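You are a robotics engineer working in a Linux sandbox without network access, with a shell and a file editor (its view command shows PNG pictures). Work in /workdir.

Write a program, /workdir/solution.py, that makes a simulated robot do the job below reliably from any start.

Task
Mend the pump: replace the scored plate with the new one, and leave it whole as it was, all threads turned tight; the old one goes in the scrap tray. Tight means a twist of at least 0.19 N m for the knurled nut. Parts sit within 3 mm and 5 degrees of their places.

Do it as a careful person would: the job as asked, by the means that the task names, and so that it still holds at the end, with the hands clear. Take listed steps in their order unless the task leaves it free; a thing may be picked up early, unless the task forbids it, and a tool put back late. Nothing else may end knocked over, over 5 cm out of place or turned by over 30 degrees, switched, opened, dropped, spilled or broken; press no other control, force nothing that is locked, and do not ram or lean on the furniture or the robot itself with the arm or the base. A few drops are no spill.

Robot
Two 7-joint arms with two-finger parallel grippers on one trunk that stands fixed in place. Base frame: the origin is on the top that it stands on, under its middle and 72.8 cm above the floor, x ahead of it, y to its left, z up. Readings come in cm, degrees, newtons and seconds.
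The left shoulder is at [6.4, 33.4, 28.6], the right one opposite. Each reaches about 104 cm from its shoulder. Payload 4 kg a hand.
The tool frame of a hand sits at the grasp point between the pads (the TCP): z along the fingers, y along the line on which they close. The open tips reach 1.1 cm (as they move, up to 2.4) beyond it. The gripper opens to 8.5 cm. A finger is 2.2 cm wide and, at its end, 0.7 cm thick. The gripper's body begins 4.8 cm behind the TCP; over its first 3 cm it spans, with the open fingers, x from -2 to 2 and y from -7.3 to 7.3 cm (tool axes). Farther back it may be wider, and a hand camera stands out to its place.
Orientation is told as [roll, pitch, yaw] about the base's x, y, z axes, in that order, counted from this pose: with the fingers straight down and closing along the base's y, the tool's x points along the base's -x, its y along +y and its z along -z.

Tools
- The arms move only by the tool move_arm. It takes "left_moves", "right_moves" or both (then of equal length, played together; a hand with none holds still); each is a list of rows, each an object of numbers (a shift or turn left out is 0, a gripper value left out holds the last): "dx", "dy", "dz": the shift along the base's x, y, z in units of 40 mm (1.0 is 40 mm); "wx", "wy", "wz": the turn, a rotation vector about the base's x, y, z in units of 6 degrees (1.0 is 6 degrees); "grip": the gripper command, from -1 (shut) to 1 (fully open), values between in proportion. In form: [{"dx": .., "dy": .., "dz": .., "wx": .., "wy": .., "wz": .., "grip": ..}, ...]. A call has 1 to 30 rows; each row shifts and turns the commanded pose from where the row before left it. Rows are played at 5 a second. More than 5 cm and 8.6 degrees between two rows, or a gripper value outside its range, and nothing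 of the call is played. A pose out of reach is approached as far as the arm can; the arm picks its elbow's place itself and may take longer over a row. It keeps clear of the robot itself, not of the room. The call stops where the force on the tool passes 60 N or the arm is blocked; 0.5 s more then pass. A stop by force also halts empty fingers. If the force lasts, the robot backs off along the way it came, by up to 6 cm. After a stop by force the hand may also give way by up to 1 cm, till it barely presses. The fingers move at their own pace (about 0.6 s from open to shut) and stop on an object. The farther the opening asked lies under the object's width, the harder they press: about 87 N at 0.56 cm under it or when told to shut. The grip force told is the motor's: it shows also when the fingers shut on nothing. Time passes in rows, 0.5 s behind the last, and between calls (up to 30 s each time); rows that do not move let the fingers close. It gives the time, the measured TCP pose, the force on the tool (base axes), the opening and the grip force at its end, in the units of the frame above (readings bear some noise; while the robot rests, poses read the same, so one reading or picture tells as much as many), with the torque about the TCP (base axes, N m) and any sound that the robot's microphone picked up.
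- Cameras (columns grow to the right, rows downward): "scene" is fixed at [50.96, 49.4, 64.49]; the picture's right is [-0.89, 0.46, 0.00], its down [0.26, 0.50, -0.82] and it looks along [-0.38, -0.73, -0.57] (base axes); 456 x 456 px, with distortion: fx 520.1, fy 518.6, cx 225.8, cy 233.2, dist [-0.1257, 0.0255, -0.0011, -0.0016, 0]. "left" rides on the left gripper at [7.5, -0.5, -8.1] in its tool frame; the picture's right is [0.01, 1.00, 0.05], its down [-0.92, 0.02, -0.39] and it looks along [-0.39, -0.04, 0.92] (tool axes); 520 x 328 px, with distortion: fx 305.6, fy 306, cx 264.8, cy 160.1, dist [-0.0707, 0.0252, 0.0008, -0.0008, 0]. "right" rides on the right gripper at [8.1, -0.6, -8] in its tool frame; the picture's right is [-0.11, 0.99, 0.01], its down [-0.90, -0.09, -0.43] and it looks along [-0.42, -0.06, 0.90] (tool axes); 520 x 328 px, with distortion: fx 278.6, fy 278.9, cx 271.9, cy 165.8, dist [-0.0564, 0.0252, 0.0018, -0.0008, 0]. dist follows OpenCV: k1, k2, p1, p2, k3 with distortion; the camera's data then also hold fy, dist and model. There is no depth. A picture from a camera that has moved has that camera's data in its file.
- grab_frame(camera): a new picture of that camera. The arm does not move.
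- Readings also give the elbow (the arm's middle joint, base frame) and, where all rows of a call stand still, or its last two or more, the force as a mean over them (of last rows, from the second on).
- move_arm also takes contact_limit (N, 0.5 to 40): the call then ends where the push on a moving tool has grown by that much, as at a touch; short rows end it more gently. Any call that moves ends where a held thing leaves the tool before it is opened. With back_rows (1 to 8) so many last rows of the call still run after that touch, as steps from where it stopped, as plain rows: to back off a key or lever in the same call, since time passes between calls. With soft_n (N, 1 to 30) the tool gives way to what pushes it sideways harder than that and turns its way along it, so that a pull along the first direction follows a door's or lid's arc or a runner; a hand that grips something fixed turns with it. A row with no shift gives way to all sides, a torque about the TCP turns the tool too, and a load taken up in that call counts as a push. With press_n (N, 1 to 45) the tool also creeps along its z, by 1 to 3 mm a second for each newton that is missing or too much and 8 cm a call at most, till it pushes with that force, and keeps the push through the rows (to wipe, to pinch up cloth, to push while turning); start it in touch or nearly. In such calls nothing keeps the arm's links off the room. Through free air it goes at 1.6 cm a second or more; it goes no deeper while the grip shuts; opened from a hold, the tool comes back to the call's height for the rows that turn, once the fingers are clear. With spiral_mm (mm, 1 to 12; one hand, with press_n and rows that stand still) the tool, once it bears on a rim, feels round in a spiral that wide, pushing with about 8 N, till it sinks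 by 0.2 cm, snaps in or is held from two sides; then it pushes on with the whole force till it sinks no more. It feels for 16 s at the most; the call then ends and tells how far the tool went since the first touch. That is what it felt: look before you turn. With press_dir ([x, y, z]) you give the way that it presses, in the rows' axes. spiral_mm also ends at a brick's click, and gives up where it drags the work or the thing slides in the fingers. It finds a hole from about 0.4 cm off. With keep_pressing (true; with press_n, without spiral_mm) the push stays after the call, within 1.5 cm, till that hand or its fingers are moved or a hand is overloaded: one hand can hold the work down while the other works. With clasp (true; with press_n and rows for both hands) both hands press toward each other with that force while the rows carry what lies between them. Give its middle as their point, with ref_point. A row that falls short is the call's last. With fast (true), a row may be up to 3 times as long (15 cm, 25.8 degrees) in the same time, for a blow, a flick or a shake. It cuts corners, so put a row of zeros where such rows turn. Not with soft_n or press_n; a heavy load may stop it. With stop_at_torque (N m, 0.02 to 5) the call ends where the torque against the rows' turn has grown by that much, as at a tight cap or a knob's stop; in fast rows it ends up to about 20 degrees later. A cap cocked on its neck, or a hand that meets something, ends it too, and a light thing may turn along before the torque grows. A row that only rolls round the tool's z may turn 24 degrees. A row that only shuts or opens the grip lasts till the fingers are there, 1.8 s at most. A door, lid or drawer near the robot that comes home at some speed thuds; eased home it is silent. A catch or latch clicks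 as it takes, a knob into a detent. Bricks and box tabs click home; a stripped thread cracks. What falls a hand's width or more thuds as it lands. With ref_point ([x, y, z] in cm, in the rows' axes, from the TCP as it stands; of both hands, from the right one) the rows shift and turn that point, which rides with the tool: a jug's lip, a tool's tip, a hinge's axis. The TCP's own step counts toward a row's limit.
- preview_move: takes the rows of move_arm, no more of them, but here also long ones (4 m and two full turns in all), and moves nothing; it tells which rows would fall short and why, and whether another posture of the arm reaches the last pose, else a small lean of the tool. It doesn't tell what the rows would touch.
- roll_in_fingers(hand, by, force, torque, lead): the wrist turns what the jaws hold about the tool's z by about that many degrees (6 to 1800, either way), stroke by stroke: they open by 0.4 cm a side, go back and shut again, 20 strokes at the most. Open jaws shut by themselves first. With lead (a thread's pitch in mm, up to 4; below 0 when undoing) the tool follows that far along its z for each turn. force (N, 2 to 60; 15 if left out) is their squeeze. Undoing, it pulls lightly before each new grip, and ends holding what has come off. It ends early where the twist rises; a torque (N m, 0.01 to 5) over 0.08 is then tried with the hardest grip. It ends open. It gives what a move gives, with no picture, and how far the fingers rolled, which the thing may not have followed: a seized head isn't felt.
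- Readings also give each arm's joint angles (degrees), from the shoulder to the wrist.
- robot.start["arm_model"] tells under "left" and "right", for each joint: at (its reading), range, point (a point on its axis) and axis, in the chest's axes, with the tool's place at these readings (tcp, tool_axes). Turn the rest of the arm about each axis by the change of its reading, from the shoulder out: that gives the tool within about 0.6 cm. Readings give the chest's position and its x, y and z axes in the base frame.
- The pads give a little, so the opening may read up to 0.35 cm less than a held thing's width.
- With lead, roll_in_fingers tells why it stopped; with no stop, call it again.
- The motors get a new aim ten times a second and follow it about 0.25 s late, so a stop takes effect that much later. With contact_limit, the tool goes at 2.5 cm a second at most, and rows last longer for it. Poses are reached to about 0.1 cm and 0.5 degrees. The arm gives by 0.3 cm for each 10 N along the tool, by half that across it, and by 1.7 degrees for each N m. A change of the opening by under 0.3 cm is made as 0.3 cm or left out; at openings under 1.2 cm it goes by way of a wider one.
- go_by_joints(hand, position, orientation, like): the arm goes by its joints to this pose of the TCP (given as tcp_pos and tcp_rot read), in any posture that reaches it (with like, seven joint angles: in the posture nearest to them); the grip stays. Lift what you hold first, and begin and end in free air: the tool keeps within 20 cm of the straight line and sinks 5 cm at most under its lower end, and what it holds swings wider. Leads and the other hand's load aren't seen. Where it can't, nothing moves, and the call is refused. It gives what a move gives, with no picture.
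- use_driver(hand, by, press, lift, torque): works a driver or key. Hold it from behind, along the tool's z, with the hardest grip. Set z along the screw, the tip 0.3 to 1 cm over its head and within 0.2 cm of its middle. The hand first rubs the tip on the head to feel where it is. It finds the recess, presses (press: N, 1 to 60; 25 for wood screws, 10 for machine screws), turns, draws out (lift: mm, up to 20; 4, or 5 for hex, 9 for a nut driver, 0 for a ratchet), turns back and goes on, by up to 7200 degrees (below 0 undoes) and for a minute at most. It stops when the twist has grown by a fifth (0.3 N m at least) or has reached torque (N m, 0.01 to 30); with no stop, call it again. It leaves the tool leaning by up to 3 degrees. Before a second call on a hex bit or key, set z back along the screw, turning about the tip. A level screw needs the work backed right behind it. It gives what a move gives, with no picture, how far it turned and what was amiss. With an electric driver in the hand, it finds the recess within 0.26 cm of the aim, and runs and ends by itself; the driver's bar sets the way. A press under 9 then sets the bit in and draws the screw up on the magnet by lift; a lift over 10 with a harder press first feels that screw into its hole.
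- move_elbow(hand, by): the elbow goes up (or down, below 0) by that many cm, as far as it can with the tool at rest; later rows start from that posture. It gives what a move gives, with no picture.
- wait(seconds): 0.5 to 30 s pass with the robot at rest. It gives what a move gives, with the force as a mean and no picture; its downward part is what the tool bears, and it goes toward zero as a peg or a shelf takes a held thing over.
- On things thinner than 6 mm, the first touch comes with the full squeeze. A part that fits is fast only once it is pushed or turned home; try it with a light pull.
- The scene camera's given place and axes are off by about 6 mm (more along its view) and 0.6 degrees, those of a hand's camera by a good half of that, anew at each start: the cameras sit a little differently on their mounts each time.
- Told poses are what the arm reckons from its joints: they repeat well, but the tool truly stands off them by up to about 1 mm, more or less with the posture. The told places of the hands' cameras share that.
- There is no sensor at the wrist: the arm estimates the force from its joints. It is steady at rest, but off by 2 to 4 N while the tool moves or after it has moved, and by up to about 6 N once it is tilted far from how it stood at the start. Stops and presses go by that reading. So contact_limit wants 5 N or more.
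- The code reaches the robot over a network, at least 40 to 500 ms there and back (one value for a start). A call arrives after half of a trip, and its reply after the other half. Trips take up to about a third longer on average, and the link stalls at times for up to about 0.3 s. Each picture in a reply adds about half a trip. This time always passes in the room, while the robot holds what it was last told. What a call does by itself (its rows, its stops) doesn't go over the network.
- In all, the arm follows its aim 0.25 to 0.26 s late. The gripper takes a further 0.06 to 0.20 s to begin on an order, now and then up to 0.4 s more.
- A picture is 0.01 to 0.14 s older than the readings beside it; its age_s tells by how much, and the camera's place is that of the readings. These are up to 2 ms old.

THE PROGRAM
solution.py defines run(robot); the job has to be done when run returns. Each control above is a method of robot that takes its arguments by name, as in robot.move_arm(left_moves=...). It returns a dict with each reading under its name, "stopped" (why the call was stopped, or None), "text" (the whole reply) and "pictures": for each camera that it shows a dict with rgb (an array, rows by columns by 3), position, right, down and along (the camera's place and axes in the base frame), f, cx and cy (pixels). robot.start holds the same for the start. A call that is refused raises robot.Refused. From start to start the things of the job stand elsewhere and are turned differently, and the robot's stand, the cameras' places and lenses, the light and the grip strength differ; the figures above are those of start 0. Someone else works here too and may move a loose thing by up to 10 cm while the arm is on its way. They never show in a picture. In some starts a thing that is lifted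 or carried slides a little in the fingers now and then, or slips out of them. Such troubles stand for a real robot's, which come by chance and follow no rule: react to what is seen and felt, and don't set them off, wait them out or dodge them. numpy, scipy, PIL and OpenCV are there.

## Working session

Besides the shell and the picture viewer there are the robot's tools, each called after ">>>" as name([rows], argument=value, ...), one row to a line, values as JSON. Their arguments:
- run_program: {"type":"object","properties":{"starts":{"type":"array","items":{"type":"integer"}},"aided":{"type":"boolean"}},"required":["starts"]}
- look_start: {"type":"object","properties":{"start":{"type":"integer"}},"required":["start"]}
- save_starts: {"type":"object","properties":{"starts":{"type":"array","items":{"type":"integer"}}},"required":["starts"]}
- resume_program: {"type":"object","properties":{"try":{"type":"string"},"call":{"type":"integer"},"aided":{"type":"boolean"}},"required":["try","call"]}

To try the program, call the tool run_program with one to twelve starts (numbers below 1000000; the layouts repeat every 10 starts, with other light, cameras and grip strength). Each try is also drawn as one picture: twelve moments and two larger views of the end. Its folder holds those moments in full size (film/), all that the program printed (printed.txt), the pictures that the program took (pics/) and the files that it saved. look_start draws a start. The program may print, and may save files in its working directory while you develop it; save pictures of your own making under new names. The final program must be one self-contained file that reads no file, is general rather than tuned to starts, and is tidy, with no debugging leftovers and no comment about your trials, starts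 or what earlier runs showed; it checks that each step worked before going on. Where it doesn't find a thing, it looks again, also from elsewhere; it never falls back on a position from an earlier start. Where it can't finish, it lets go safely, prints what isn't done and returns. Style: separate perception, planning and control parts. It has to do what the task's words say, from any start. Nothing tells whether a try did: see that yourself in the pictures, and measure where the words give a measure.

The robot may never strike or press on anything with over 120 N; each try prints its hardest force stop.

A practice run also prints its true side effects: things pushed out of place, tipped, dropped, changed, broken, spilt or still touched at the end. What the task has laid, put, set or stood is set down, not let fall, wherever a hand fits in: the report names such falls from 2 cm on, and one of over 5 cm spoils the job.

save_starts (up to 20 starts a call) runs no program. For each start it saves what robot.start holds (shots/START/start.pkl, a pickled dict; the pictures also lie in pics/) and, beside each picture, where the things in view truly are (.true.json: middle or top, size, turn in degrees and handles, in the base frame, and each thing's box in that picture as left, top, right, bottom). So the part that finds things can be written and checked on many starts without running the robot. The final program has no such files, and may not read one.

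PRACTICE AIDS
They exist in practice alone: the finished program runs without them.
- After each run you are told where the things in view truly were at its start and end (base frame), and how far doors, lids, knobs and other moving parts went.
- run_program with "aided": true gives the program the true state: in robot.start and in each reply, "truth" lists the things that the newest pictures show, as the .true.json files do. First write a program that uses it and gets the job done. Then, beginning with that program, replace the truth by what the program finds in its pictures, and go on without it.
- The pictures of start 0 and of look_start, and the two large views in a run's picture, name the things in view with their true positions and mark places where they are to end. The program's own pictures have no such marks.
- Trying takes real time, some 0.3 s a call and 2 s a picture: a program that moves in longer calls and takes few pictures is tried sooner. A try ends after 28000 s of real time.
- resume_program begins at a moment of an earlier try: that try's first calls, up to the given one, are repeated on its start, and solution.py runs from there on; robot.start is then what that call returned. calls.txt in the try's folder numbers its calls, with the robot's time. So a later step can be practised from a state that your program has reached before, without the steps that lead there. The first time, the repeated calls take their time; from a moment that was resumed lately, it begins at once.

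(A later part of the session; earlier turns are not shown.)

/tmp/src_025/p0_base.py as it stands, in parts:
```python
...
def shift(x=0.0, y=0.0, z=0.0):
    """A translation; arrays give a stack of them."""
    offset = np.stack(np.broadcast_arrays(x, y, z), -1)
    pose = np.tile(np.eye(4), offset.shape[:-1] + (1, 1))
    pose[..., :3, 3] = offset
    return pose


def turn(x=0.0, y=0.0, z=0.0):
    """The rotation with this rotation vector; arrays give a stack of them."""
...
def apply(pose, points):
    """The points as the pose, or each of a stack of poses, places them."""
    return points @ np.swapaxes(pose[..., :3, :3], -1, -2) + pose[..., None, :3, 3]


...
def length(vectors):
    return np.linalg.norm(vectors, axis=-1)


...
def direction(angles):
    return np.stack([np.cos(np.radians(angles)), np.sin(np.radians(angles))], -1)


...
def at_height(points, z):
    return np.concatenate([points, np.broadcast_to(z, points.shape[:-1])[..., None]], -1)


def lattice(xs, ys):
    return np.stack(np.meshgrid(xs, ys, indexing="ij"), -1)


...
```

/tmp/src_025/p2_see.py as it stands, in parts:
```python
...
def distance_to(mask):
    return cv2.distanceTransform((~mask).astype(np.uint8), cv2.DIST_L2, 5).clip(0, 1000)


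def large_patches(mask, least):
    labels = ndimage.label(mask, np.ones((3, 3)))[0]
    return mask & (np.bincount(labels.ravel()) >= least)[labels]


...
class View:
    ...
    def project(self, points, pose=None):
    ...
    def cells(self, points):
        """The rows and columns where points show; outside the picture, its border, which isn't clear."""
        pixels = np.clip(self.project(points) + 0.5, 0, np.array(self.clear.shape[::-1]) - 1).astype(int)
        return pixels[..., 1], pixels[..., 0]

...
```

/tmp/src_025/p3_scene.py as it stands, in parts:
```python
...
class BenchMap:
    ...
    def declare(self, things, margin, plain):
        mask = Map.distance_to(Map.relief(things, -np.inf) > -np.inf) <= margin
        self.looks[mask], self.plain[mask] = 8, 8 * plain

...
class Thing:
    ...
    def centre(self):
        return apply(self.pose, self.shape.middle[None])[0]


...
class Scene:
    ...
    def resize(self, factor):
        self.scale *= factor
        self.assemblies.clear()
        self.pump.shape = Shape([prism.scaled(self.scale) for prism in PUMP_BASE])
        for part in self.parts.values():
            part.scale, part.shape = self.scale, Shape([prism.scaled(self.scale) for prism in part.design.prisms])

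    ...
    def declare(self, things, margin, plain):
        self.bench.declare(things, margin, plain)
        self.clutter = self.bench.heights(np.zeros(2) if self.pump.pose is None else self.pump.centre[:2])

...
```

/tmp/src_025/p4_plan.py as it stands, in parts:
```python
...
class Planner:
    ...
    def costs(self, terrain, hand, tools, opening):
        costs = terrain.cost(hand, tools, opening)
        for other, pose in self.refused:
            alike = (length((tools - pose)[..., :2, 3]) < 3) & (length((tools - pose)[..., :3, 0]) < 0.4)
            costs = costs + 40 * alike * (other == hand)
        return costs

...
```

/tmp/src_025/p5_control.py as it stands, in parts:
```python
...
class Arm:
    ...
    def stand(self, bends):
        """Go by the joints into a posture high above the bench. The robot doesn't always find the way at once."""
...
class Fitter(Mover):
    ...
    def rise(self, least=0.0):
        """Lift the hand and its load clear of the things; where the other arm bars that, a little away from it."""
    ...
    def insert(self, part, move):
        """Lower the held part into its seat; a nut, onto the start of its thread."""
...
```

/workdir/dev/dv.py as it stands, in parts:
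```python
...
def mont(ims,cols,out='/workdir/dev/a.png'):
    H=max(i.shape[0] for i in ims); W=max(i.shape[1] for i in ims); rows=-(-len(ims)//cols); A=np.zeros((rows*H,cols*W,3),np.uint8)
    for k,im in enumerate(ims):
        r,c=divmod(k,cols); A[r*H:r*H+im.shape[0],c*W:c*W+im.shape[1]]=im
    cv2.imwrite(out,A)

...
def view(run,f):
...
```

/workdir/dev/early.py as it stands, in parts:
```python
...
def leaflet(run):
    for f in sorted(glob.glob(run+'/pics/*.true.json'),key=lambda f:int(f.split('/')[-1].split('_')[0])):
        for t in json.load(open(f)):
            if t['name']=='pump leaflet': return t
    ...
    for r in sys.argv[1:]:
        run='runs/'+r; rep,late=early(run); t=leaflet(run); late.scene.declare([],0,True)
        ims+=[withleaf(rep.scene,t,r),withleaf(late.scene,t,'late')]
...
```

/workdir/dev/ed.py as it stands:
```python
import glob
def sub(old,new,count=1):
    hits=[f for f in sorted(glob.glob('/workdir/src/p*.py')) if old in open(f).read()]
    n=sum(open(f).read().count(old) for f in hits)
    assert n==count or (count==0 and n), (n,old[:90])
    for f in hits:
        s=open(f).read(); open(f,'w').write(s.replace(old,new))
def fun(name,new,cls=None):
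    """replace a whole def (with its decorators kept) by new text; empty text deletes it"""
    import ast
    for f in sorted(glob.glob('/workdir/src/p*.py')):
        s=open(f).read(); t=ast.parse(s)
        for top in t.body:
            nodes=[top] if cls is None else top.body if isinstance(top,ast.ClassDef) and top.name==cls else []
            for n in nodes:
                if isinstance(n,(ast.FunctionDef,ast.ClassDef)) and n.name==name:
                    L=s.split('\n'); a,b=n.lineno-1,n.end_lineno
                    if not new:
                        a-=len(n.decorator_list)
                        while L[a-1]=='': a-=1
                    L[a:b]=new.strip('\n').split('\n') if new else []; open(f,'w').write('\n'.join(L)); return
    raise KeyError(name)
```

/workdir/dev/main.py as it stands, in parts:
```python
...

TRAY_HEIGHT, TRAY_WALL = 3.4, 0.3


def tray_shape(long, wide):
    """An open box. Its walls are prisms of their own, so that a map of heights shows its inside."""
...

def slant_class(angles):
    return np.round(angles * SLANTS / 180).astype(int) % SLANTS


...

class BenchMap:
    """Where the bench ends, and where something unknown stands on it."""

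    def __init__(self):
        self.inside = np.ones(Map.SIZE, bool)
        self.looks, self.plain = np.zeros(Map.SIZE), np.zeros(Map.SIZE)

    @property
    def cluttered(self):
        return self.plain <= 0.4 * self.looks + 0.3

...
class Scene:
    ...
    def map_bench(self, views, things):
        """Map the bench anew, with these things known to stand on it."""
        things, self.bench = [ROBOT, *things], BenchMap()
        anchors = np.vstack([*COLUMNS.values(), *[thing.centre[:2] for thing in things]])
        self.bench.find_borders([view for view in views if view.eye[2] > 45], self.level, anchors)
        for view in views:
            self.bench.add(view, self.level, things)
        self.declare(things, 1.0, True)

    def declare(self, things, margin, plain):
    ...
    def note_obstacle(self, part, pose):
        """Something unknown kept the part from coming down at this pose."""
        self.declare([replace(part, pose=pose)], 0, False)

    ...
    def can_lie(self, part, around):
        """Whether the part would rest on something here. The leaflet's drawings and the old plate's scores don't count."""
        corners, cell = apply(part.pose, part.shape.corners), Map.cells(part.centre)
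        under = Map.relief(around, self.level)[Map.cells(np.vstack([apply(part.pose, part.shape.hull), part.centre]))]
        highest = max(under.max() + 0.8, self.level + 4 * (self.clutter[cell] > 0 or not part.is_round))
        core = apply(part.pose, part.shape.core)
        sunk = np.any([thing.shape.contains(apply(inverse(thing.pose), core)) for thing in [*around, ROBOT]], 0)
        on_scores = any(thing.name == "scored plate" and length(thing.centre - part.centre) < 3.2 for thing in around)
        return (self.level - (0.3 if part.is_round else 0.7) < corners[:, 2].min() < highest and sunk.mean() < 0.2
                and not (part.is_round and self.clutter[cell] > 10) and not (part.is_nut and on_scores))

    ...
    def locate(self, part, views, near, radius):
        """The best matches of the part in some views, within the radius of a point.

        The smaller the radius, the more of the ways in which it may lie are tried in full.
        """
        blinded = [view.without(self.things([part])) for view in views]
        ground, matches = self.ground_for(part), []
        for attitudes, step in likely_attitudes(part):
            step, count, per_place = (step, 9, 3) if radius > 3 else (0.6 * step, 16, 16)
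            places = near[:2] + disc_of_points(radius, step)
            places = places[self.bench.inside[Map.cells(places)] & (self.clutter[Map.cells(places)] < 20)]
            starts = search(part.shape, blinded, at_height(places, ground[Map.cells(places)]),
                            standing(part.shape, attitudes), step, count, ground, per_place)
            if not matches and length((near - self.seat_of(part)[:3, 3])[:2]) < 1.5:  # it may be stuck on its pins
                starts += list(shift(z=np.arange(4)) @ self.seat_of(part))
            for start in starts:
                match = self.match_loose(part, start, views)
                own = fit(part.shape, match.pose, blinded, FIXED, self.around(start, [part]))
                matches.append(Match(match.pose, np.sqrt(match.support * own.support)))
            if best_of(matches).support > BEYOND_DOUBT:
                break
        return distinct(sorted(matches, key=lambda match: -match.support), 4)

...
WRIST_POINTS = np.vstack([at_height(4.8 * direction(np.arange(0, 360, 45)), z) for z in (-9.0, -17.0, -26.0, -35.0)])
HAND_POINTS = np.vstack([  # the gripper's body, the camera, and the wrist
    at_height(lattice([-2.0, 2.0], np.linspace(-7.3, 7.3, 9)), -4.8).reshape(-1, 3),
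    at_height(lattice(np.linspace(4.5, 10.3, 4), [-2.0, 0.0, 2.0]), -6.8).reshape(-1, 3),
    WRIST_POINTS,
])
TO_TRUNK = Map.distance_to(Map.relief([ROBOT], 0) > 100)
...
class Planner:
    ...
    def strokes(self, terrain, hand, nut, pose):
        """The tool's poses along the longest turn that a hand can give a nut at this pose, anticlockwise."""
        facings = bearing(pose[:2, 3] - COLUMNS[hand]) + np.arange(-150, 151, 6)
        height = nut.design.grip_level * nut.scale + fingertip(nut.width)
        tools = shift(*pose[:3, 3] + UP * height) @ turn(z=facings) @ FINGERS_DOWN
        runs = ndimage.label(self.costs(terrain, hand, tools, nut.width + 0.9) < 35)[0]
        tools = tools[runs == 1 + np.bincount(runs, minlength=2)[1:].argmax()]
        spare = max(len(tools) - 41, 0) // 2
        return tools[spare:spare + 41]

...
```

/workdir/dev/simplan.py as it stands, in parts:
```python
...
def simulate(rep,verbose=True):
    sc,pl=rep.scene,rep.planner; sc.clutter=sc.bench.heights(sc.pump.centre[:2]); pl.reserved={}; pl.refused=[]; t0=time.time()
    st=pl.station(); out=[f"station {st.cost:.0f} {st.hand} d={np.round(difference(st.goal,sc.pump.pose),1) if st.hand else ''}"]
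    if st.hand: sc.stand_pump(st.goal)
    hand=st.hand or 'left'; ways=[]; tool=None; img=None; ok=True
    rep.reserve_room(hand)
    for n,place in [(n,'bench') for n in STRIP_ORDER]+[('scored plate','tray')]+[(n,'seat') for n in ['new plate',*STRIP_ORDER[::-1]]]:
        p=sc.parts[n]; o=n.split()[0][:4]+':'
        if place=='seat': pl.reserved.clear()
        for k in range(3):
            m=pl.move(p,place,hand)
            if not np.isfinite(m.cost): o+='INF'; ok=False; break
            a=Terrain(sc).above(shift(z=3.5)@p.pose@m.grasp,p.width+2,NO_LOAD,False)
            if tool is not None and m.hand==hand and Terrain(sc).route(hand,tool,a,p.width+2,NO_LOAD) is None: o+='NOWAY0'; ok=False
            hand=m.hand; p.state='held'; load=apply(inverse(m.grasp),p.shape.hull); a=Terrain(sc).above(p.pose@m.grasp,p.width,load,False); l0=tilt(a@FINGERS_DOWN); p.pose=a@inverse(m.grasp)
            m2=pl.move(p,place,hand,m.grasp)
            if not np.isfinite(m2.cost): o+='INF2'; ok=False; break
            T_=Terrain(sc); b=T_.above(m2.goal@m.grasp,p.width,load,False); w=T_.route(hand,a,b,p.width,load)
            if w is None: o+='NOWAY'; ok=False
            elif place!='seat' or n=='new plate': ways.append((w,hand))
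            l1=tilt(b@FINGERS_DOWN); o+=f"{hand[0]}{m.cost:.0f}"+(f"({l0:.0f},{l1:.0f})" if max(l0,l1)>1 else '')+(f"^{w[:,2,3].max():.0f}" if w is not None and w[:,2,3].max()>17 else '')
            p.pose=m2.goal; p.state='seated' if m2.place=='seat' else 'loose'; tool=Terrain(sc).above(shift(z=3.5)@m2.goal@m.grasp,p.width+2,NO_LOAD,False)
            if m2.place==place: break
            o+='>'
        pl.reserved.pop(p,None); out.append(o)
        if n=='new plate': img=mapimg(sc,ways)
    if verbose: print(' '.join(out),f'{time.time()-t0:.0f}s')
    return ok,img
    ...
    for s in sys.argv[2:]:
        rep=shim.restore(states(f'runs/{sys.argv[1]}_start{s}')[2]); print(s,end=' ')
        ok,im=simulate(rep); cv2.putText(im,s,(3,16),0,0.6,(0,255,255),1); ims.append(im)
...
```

View /workdir/dev/a.png

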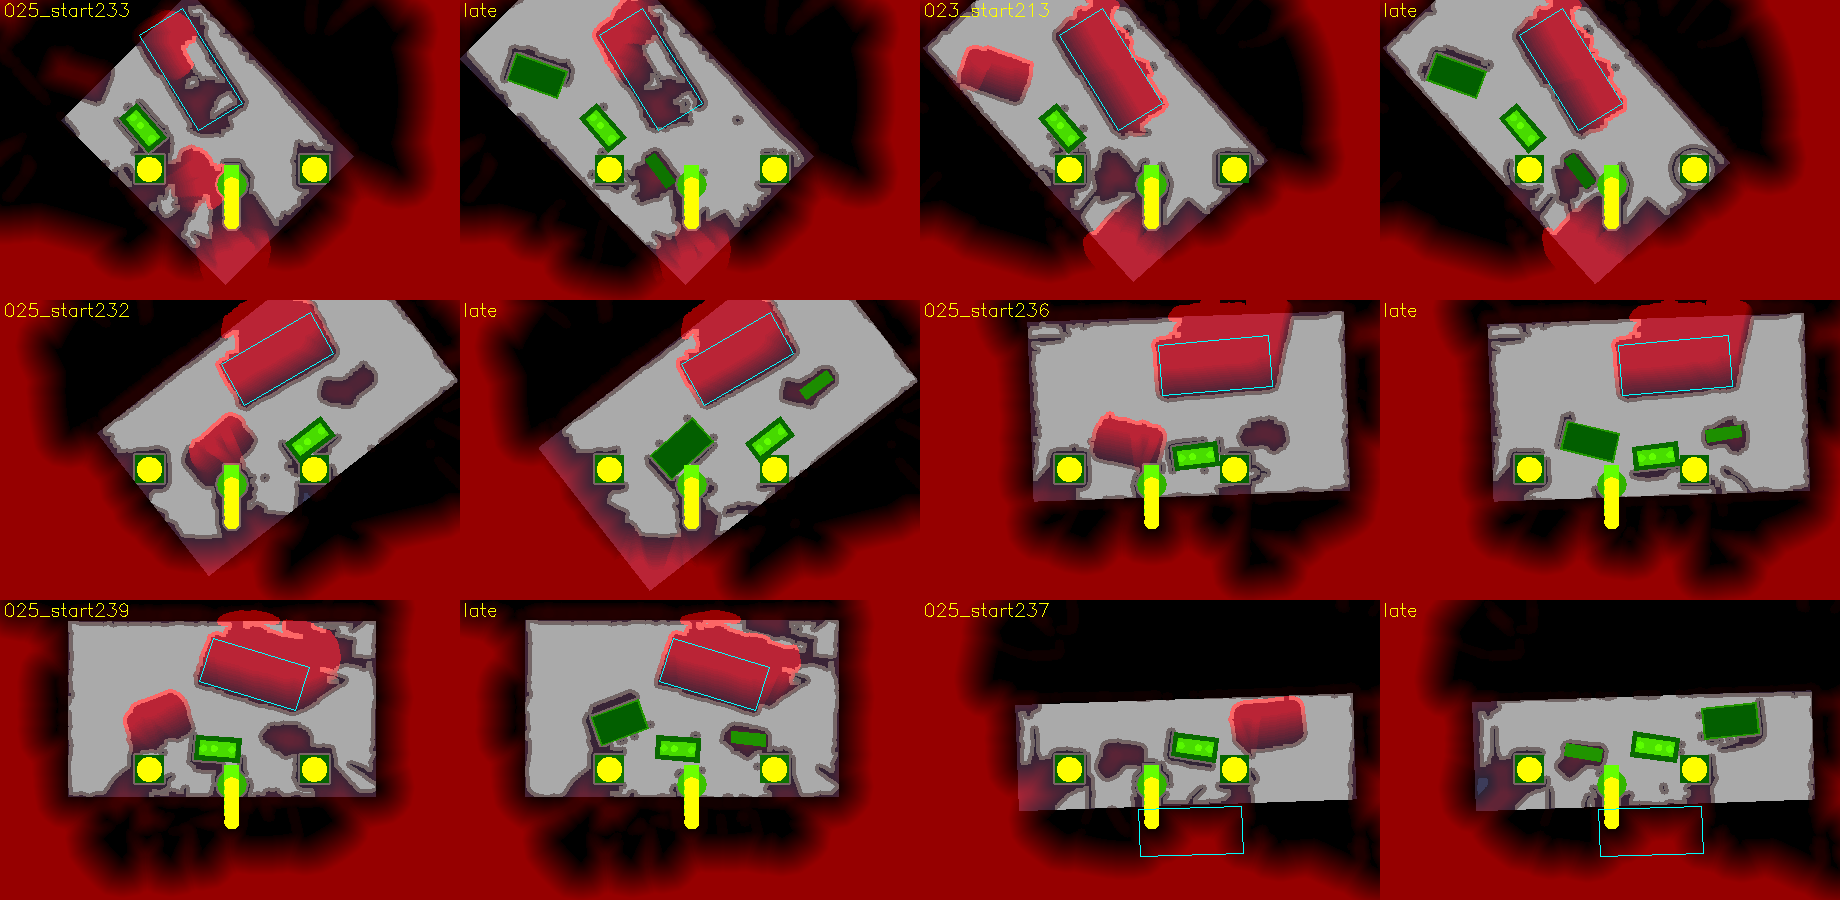

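```bash
cd /workdir; cat > /tmp/w.py <<'E'
import sys; sys.path.insert(0,'/workdir/dev')
from early import *
ims=[]
for r in ('025_start233','025_start232','025_start236','025_start239'):
    run='runs/'+r; t=leaflet(run); f=sorted(glob.glob(run+'/pics/*scene.png'))[0]; v=view(run,f); P=shift(*t['centre'][:2],t['foot_top_z'][0])@turn(z=t['yaw']); w,d,h=t['size']; print(t)
    im=cv2.resize(v.picture['rgb'][...,::-1],None,fx=2,fy=2).copy()
    def L(a,b,c): p=v.project(apply(P,np.array([a,b],float)))*2; cv2.line(im,tuple(p[0].astype(int)),tuple(p[1].astype(int)),c,1,cv2.LINE_AA)
    for s in (-1,1):
        x=s*w/2; L([x,-d/2,0],[x,d/2,0],(255,0,0)); L([x,-d/2,0],[x,-d/2+h/1.8,h],(0,0,255)); L([x,-d/2,0],[x,-d/2+h/2.75,h],(0,255,0)); L([x,-d/2,0],[x,d/2,h],(255,0,255))
    L([-w/2,-d/2,0],[w/2,-d/2,0],(255,0,0)); ims.append(im)
mont(ims,2)
E
python /tmp/w.py
```

```text
{'name': 'pump leaflet', 'centre': [46.0, 16.5, 13.9], 'size': [45.0, 20.6, 28.4], 'yaw': -148.0, 'tilt': 0, 'foot_top_z': [-0.3, 28.1]}
{'name': 'pump leaflet', 'centre': [50.2, -18.2, 12.4], 'size': [41.1, 18.9, 26.0], 'yaw': -60.0, 'tilt': 0, 'foot_top_z': [-0.6, 25.4]}
{'name': 'pump leaflet', 'centre': [47.5, -25.4, 13.9], 'size': [44.2, 20.3, 27.9], 'yaw': -85.0, 'tilt': 0, 'foot_top_z': [0.0, 27.9]}
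{'name': 'pump leaflet', 'centre': [44.0, -9.0, 11.8], 'size': [40.0, 18.3, 25.2], 'yaw': -107.0, 'tilt': 0, 'foot_top_z': [-0.9, 24.4]}
```

View /workdir/dev/a.png

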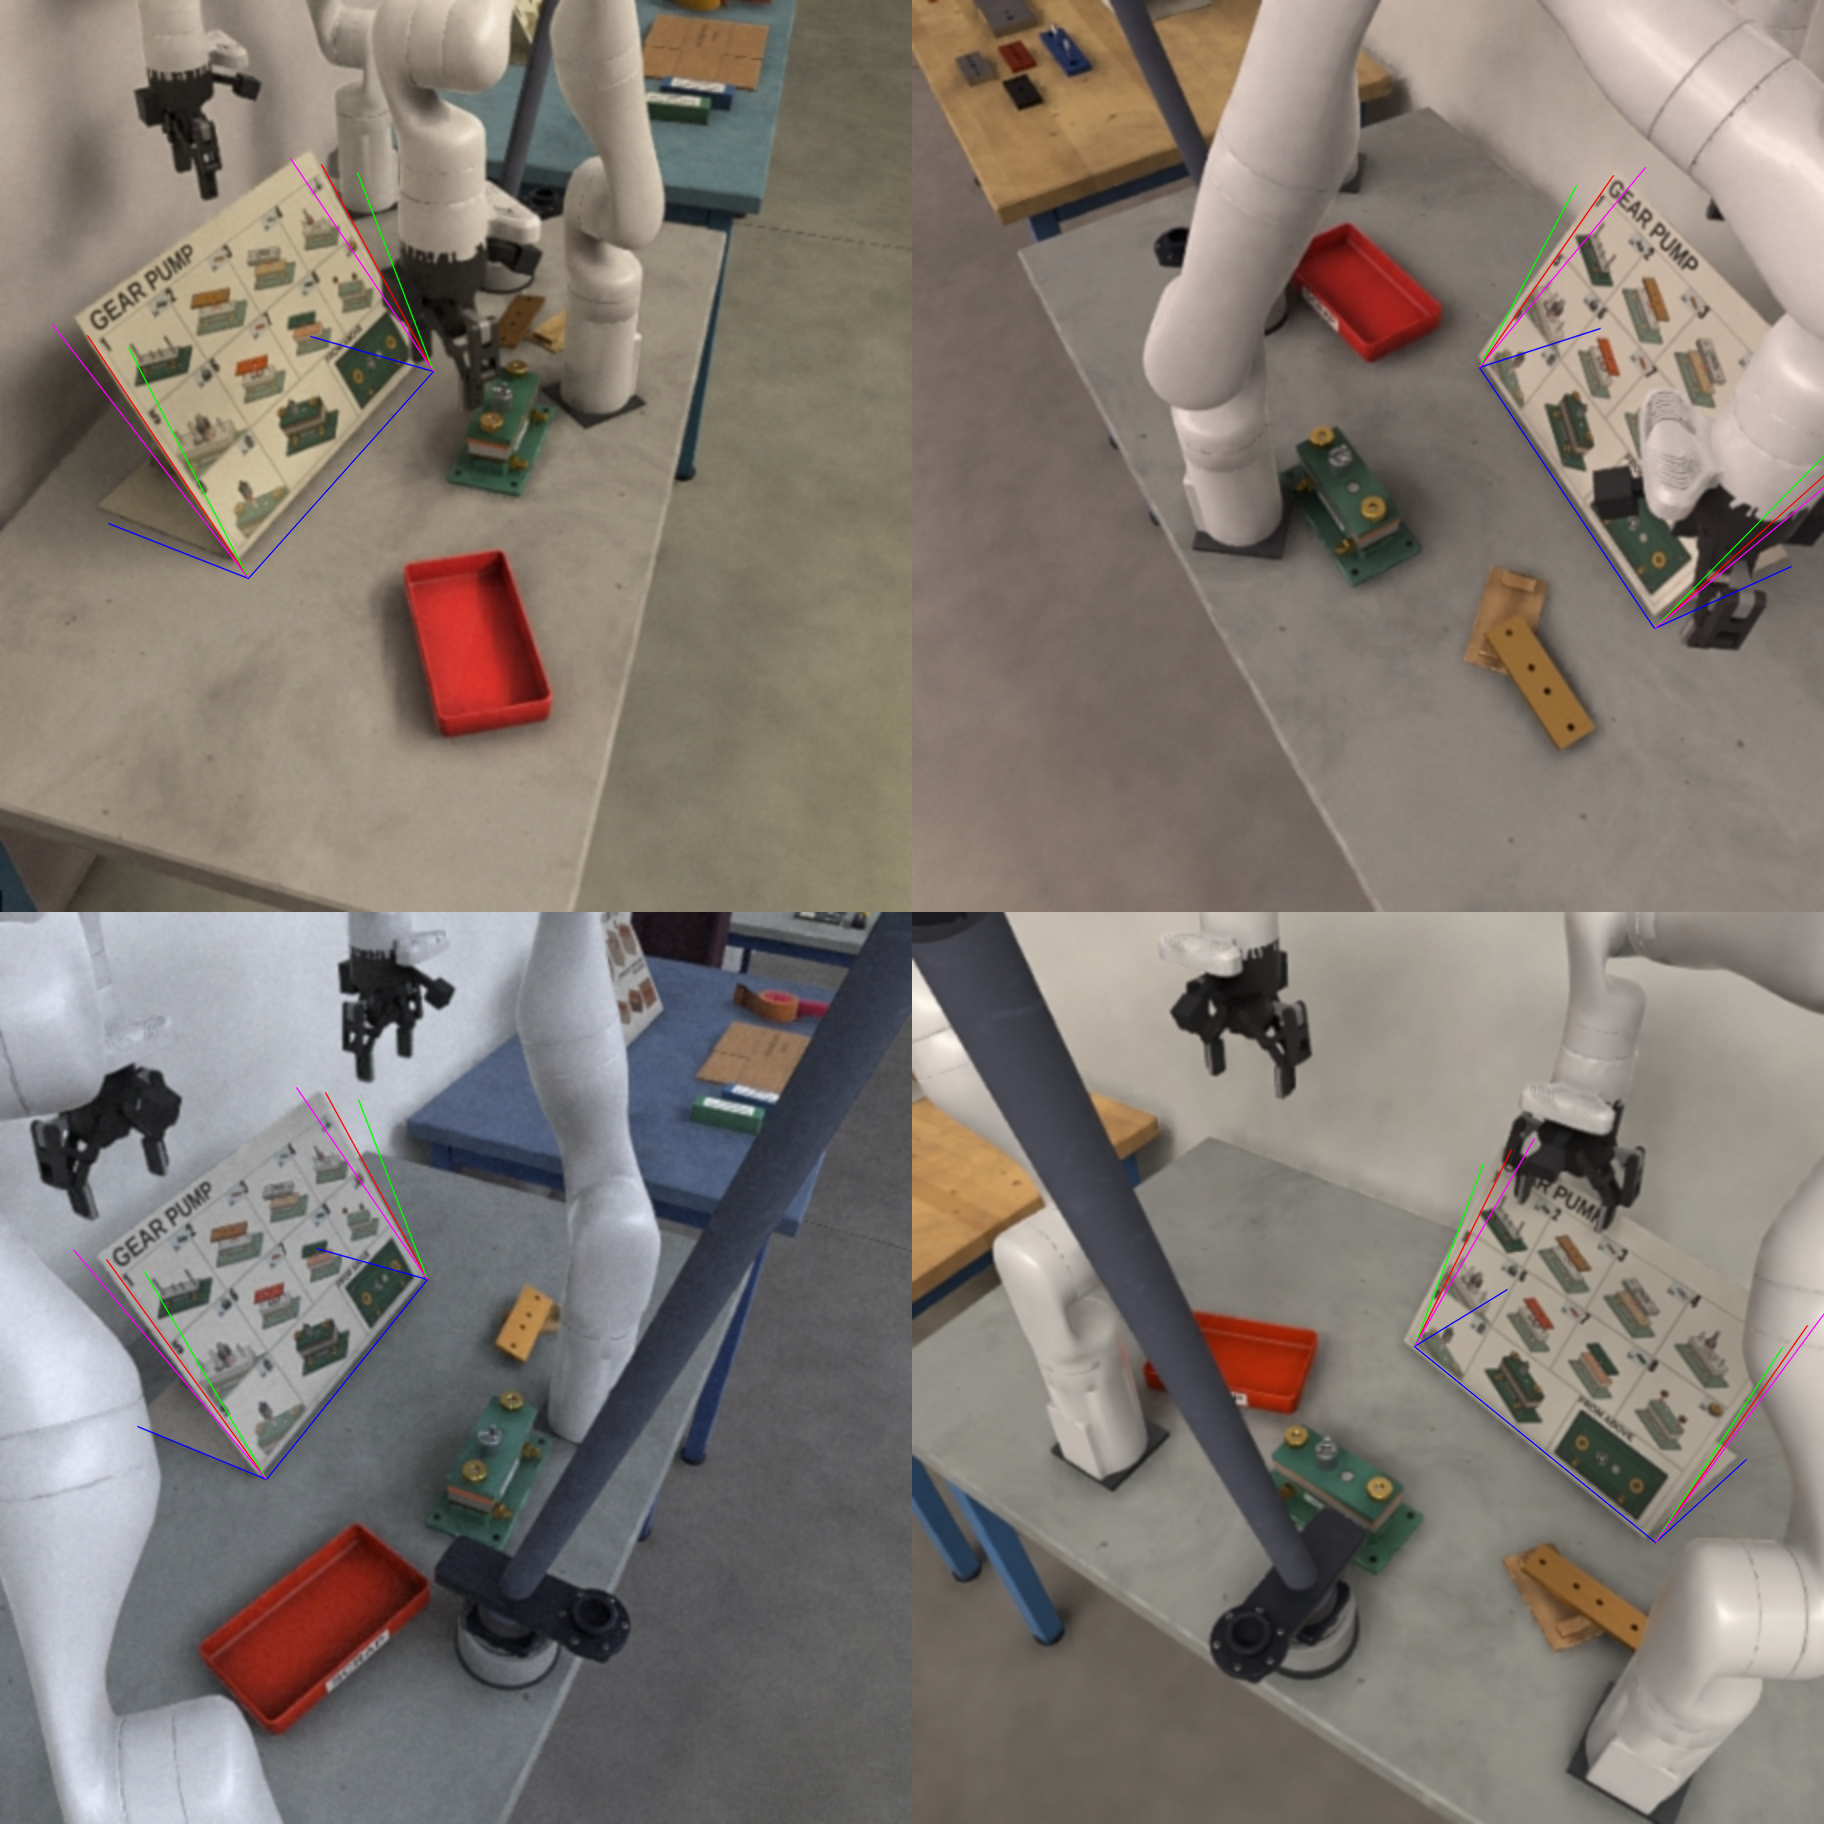

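```bash
cd /workdir; python - <<'E'
import sys; sys.path.insert(0,'dev')
from ed import *
fun('heights','''
    def heights(self):
        """How high the clutter may rise."""
        plain = large_patches(ndimage.binary_opening(~self.cluttered, np.ones((5, 5))), 60 / Map.STEP ** 2)
        return ~plain * np.minimum(1.5 + STAND_SLOPE * Map.distance_to(plain), STAND_HEIGHT)

    def find_stand(self, front):
        """Find the leaflet's stand by the long straight rim that it turns to the front. It leans back from there."""
        clutter, bare, steps = self.cluttered & self.inside, self.free, np.arange(-30, 31)
        rims = Map.PLACES[clutter & (Map.distance_to(bare) < 0.5)][::3]
        longest, self.stand = 27, np.zeros(Map.SIZE, np.float32)
        for back, along in direction(np.arange(0, 360, 2)[:, None] + [0, 90]):
            lines = rims[(rims - front) @ back > 0, None] + steps[:, None] * along
            backed = np.all([clutter[Map.cells(lines + depth * back)] for depth in (1, 3, 5)], 0)
            lengths = np.mean([backed & bare[Map.cells(lines - gap * back)] for gap in (0.5, 1.5, 2.5)], 0).sum(1)
            if lengths.max(initial=0) > longest:
                longest, line = lengths.max(), lines[lengths.argmax()]
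                first, *_, last = line[longest_run(ndimage.binary_closing(backed[lengths.argmax()], np.ones(3)))]
                depth, aside = (Map.PLACES - first) @ back, np.abs((Map.PLACES - (first + last) / 2) @ along)
                within = (depth > 0) & (depth < 0.8 * STAND_HEIGHT) & (aside < length(last - first) / 2 + 1.5)
                self.stand[:] = within * np.minimum(1.5 + STAND_SLOPE * depth, STAND_HEIGHT)
''','BenchMap')
sub("""        self.looks, self.plain = np.zeros(Map.SIZE), np.zeros(Map.SIZE)
""","""        self.looks, self.plain = np.zeros(Map.SIZE), np.zeros(Map.SIZE)
        self.stand = np.zeros(Map.SIZE, np.float32)  # the heights of the leaflet's stand
""")
sub("longest, self.stand = 27, np.zeros(Map.SIZE, np.float32)","longest = 27")
sub("return self.plain <= 0.4 * self.looks + 0.3","return (self.plain <= 0.4 * self.looks + 0.3) | (self.stand > 0)")
sub("TRAY_HEIGHT, TRAY_WALL = 3.4, 0.3\n","TRAY_HEIGHT, TRAY_WALL = 3.4, 0.3\nSTAND_HEIGHT, STAND_SLOPE = 30.0, 1.8  # of the leaflet's stand\nREST_HEIGHT = 2.0  # of the new plate's rest\n")
sub("""def slant_class(angles):""","""def longest_run(mask):
    runs = ndimage.label(mask)[0]
    return runs == 1 + np.bincount(runs, minlength=2)[1:].argmax()


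def slant_class(angles):""")
sub("""        runs = ndimage.label(self.costs(terrain, hand, tools, nut.width + 0.9) < 35)[0]
        tools = tools[runs == 1 + np.bincount(runs, minlength=2)[1:].argmax()]
""","""        tools = tools[longest_run(self.costs(terrain, hand, tools, nut.width + 0.9) < 35)]
""")
fun('declare','''
    def gauge_clutter(self):
        """Reckon how high the clutter may be. What lies round the new plate is its rest."""
        heights, plate = self.bench.heights(), self.parts["new plate"]
        if plate.pose is not None:
            heights = np.where(length(Map.PLACES - plate.centre[:2]) < 16, np.minimum(heights, REST_HEIGHT), heights)
        self.clutter = np.maximum(heights, self.bench.stand).astype(np.float32)
''','Scene')
sub("""        self.declare(things, 1.0, True)
""","""        self.bench.declare(things, 1.0, True)
        self.bench.find_stand(anchors.mean(0))
        self.gauge_clutter()
""")
sub("""        self.declare([replace(part, pose=pose)], 0, False)""","""        self.bench.declare([replace(part, pose=pose)], 0, False)""")
sub("""            places = places[self.bench.inside[Map.cells(places)] & (self.clutter[Map.cells(places)] < 20)]""",
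"""            places = places[self.bench.inside[Map.cells(places)] & (self.bench.stand[Map.cells(places)] < 10)]""")
sub("""and not (part.is_round and self.clutter[cell] > 10) and""","""and self.bench.stand[cell] < 10 and""")
sub("""    WRIST_POINTS,
""","""    at_height(lattice([7.2], [-4.6, 4.6]), -13.5).reshape(-1, 3),
    WRIST_POINTS,
""")
sub("# the gripper's body, the camera, and the wrist","# the gripper's body, the cameras, and the wrist")
E
sed -i 's/sc.clutter=sc.bench.heights(sc.pump.centre\[:2\]); //' dev/simplan.py; sed -i 's/; late.scene.declare(\[\],0,True)/; late.scene.map_bench(late.overviews,late.scene.things([late.scene.parts["new plate"]]))/' dev/early.py
sed -i "s/rep=shim.restore(states(f'runs\/{sys.argv\[1\]}_start{s}')\[2\]);/& rep.scene.map_bench(rep.overviews,rep.scene.things([rep.scene.parts['new plate']]));/" dev/simplan.py
grep -n "clutter" src/*.py | cut -c1-150; time python dev/early.py 025_start233 023_start213 025_start232 025_start236 025_start239 025_start237
```

```text
src/p3_scene.py:67:    def cluttered(self):
src/p3_scene.py:72:        opened = ndimage.binary_opening(self.inside & ~self.cluttered, np.ones((5, 5)))
src/p3_scene.py:76:        """How high the clutter may rise."""
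src/p3_scene.py:77:        plain = large_patches(ndimage.binary_opening(~self.cluttered, np.ones((5, 5))), 60 / Map.STEP ** 2)
src/p3_scene.py:82:        clutter, bare, steps = self.cluttered & self.inside, self.free, np.arange(-30, 31)
src/p3_scene.py:83:        rims = Map.PLACES[clutter & (Map.distance_to(bare) < 0.5)][::3]
src/p3_scene.py:87:            backed = np.all([clutter[Map.cells(lines + depth * back)] for depth in (1, 3, 5)], 0)
src/p3_scene.py:267:        self.gauge_clutter()
src/p3_scene.py:269:    def gauge_clutter(self):
src/p3_scene.py:270:        """Reckon how high the clutter may be. What lies round the new plate is its rest."""
src/p3_scene.py:274:        self.clutter = np.maximum(heights, self.bench.stand).astype(np.float32)
src/p3_scene.py:422:        highest = max(under.max() + 0.8, self.level + 4 * (self.clutter[cell] > 0 or not part.is_round))
src/p4_plan.py:65:    """What the tool has to keep clear of: the known things, and as much as unknown clutter could rise."""
src/p4_plan.py:71:        self.clutter = scene.level + widened(scene.clutter, 1.6)
src/p4_plan.py:73:        self.feared = np.maximum(self.tops, self.clutter)
src/p4_plan.py:81:        hand_in, wrist_in = (np.maximum(1.5 - headroom(self.clutter, tools[usable], points), 0)
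src/p4_plan.py:96:        """The tool's poses, raised till the hand and its load are clear of the things; if wary, of clutter too."""
src/p4_plan.py:269:        hurdles = widened(terrain.clutter, 3)Traceback (most recent call last):
  File "/workdir/dev/early.py", line 22, in <module>
    run='runs/'+r; rep,late=early(run); t=leaflet(run); late.scene.map_bench(late.overviews,late.scene.things([late.scene.parts["new plate"]]))
                                                        ~~~~~~~~~~~~~~~~~~~~^^^^^^^^^^^^^^^^^^^^^^^^^^^^^^^^^^^^^^^^^^^^^^^^^^^^^^^^^^^^^^^^^^^
  File "/workdir/dev/main.py", line 984, in map_bench
    self.bench.find_borders([view for view in views if view.eye[2] > 45], self.level, anchors)
    ~~~~~~~~~~~~~~~~~~~~~~~^^^^^^^^^^^^^^^^^^^^^^^^^^^^^^^^^^^^^^^^^^^^^^^^^^^^^^^^^^^^^^^^^^^
  File "/workdir/dev/main.py", line 842, in find_borders
    unseen = ndimage.binary_dilation([~view.sees(points) for view in views], np.ones((1, 3, 3)))
    return _binary_erosion(input, structure, iterations, mask,
                           output, border_value, origin, 1, brute_force, axes)
    raise RuntimeError('structure and input must have same dimensionality')
RuntimeError: structure and input must have same dimensionality

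real	0m11.351s
user	0m11.191s
sys	0m0.392s
```

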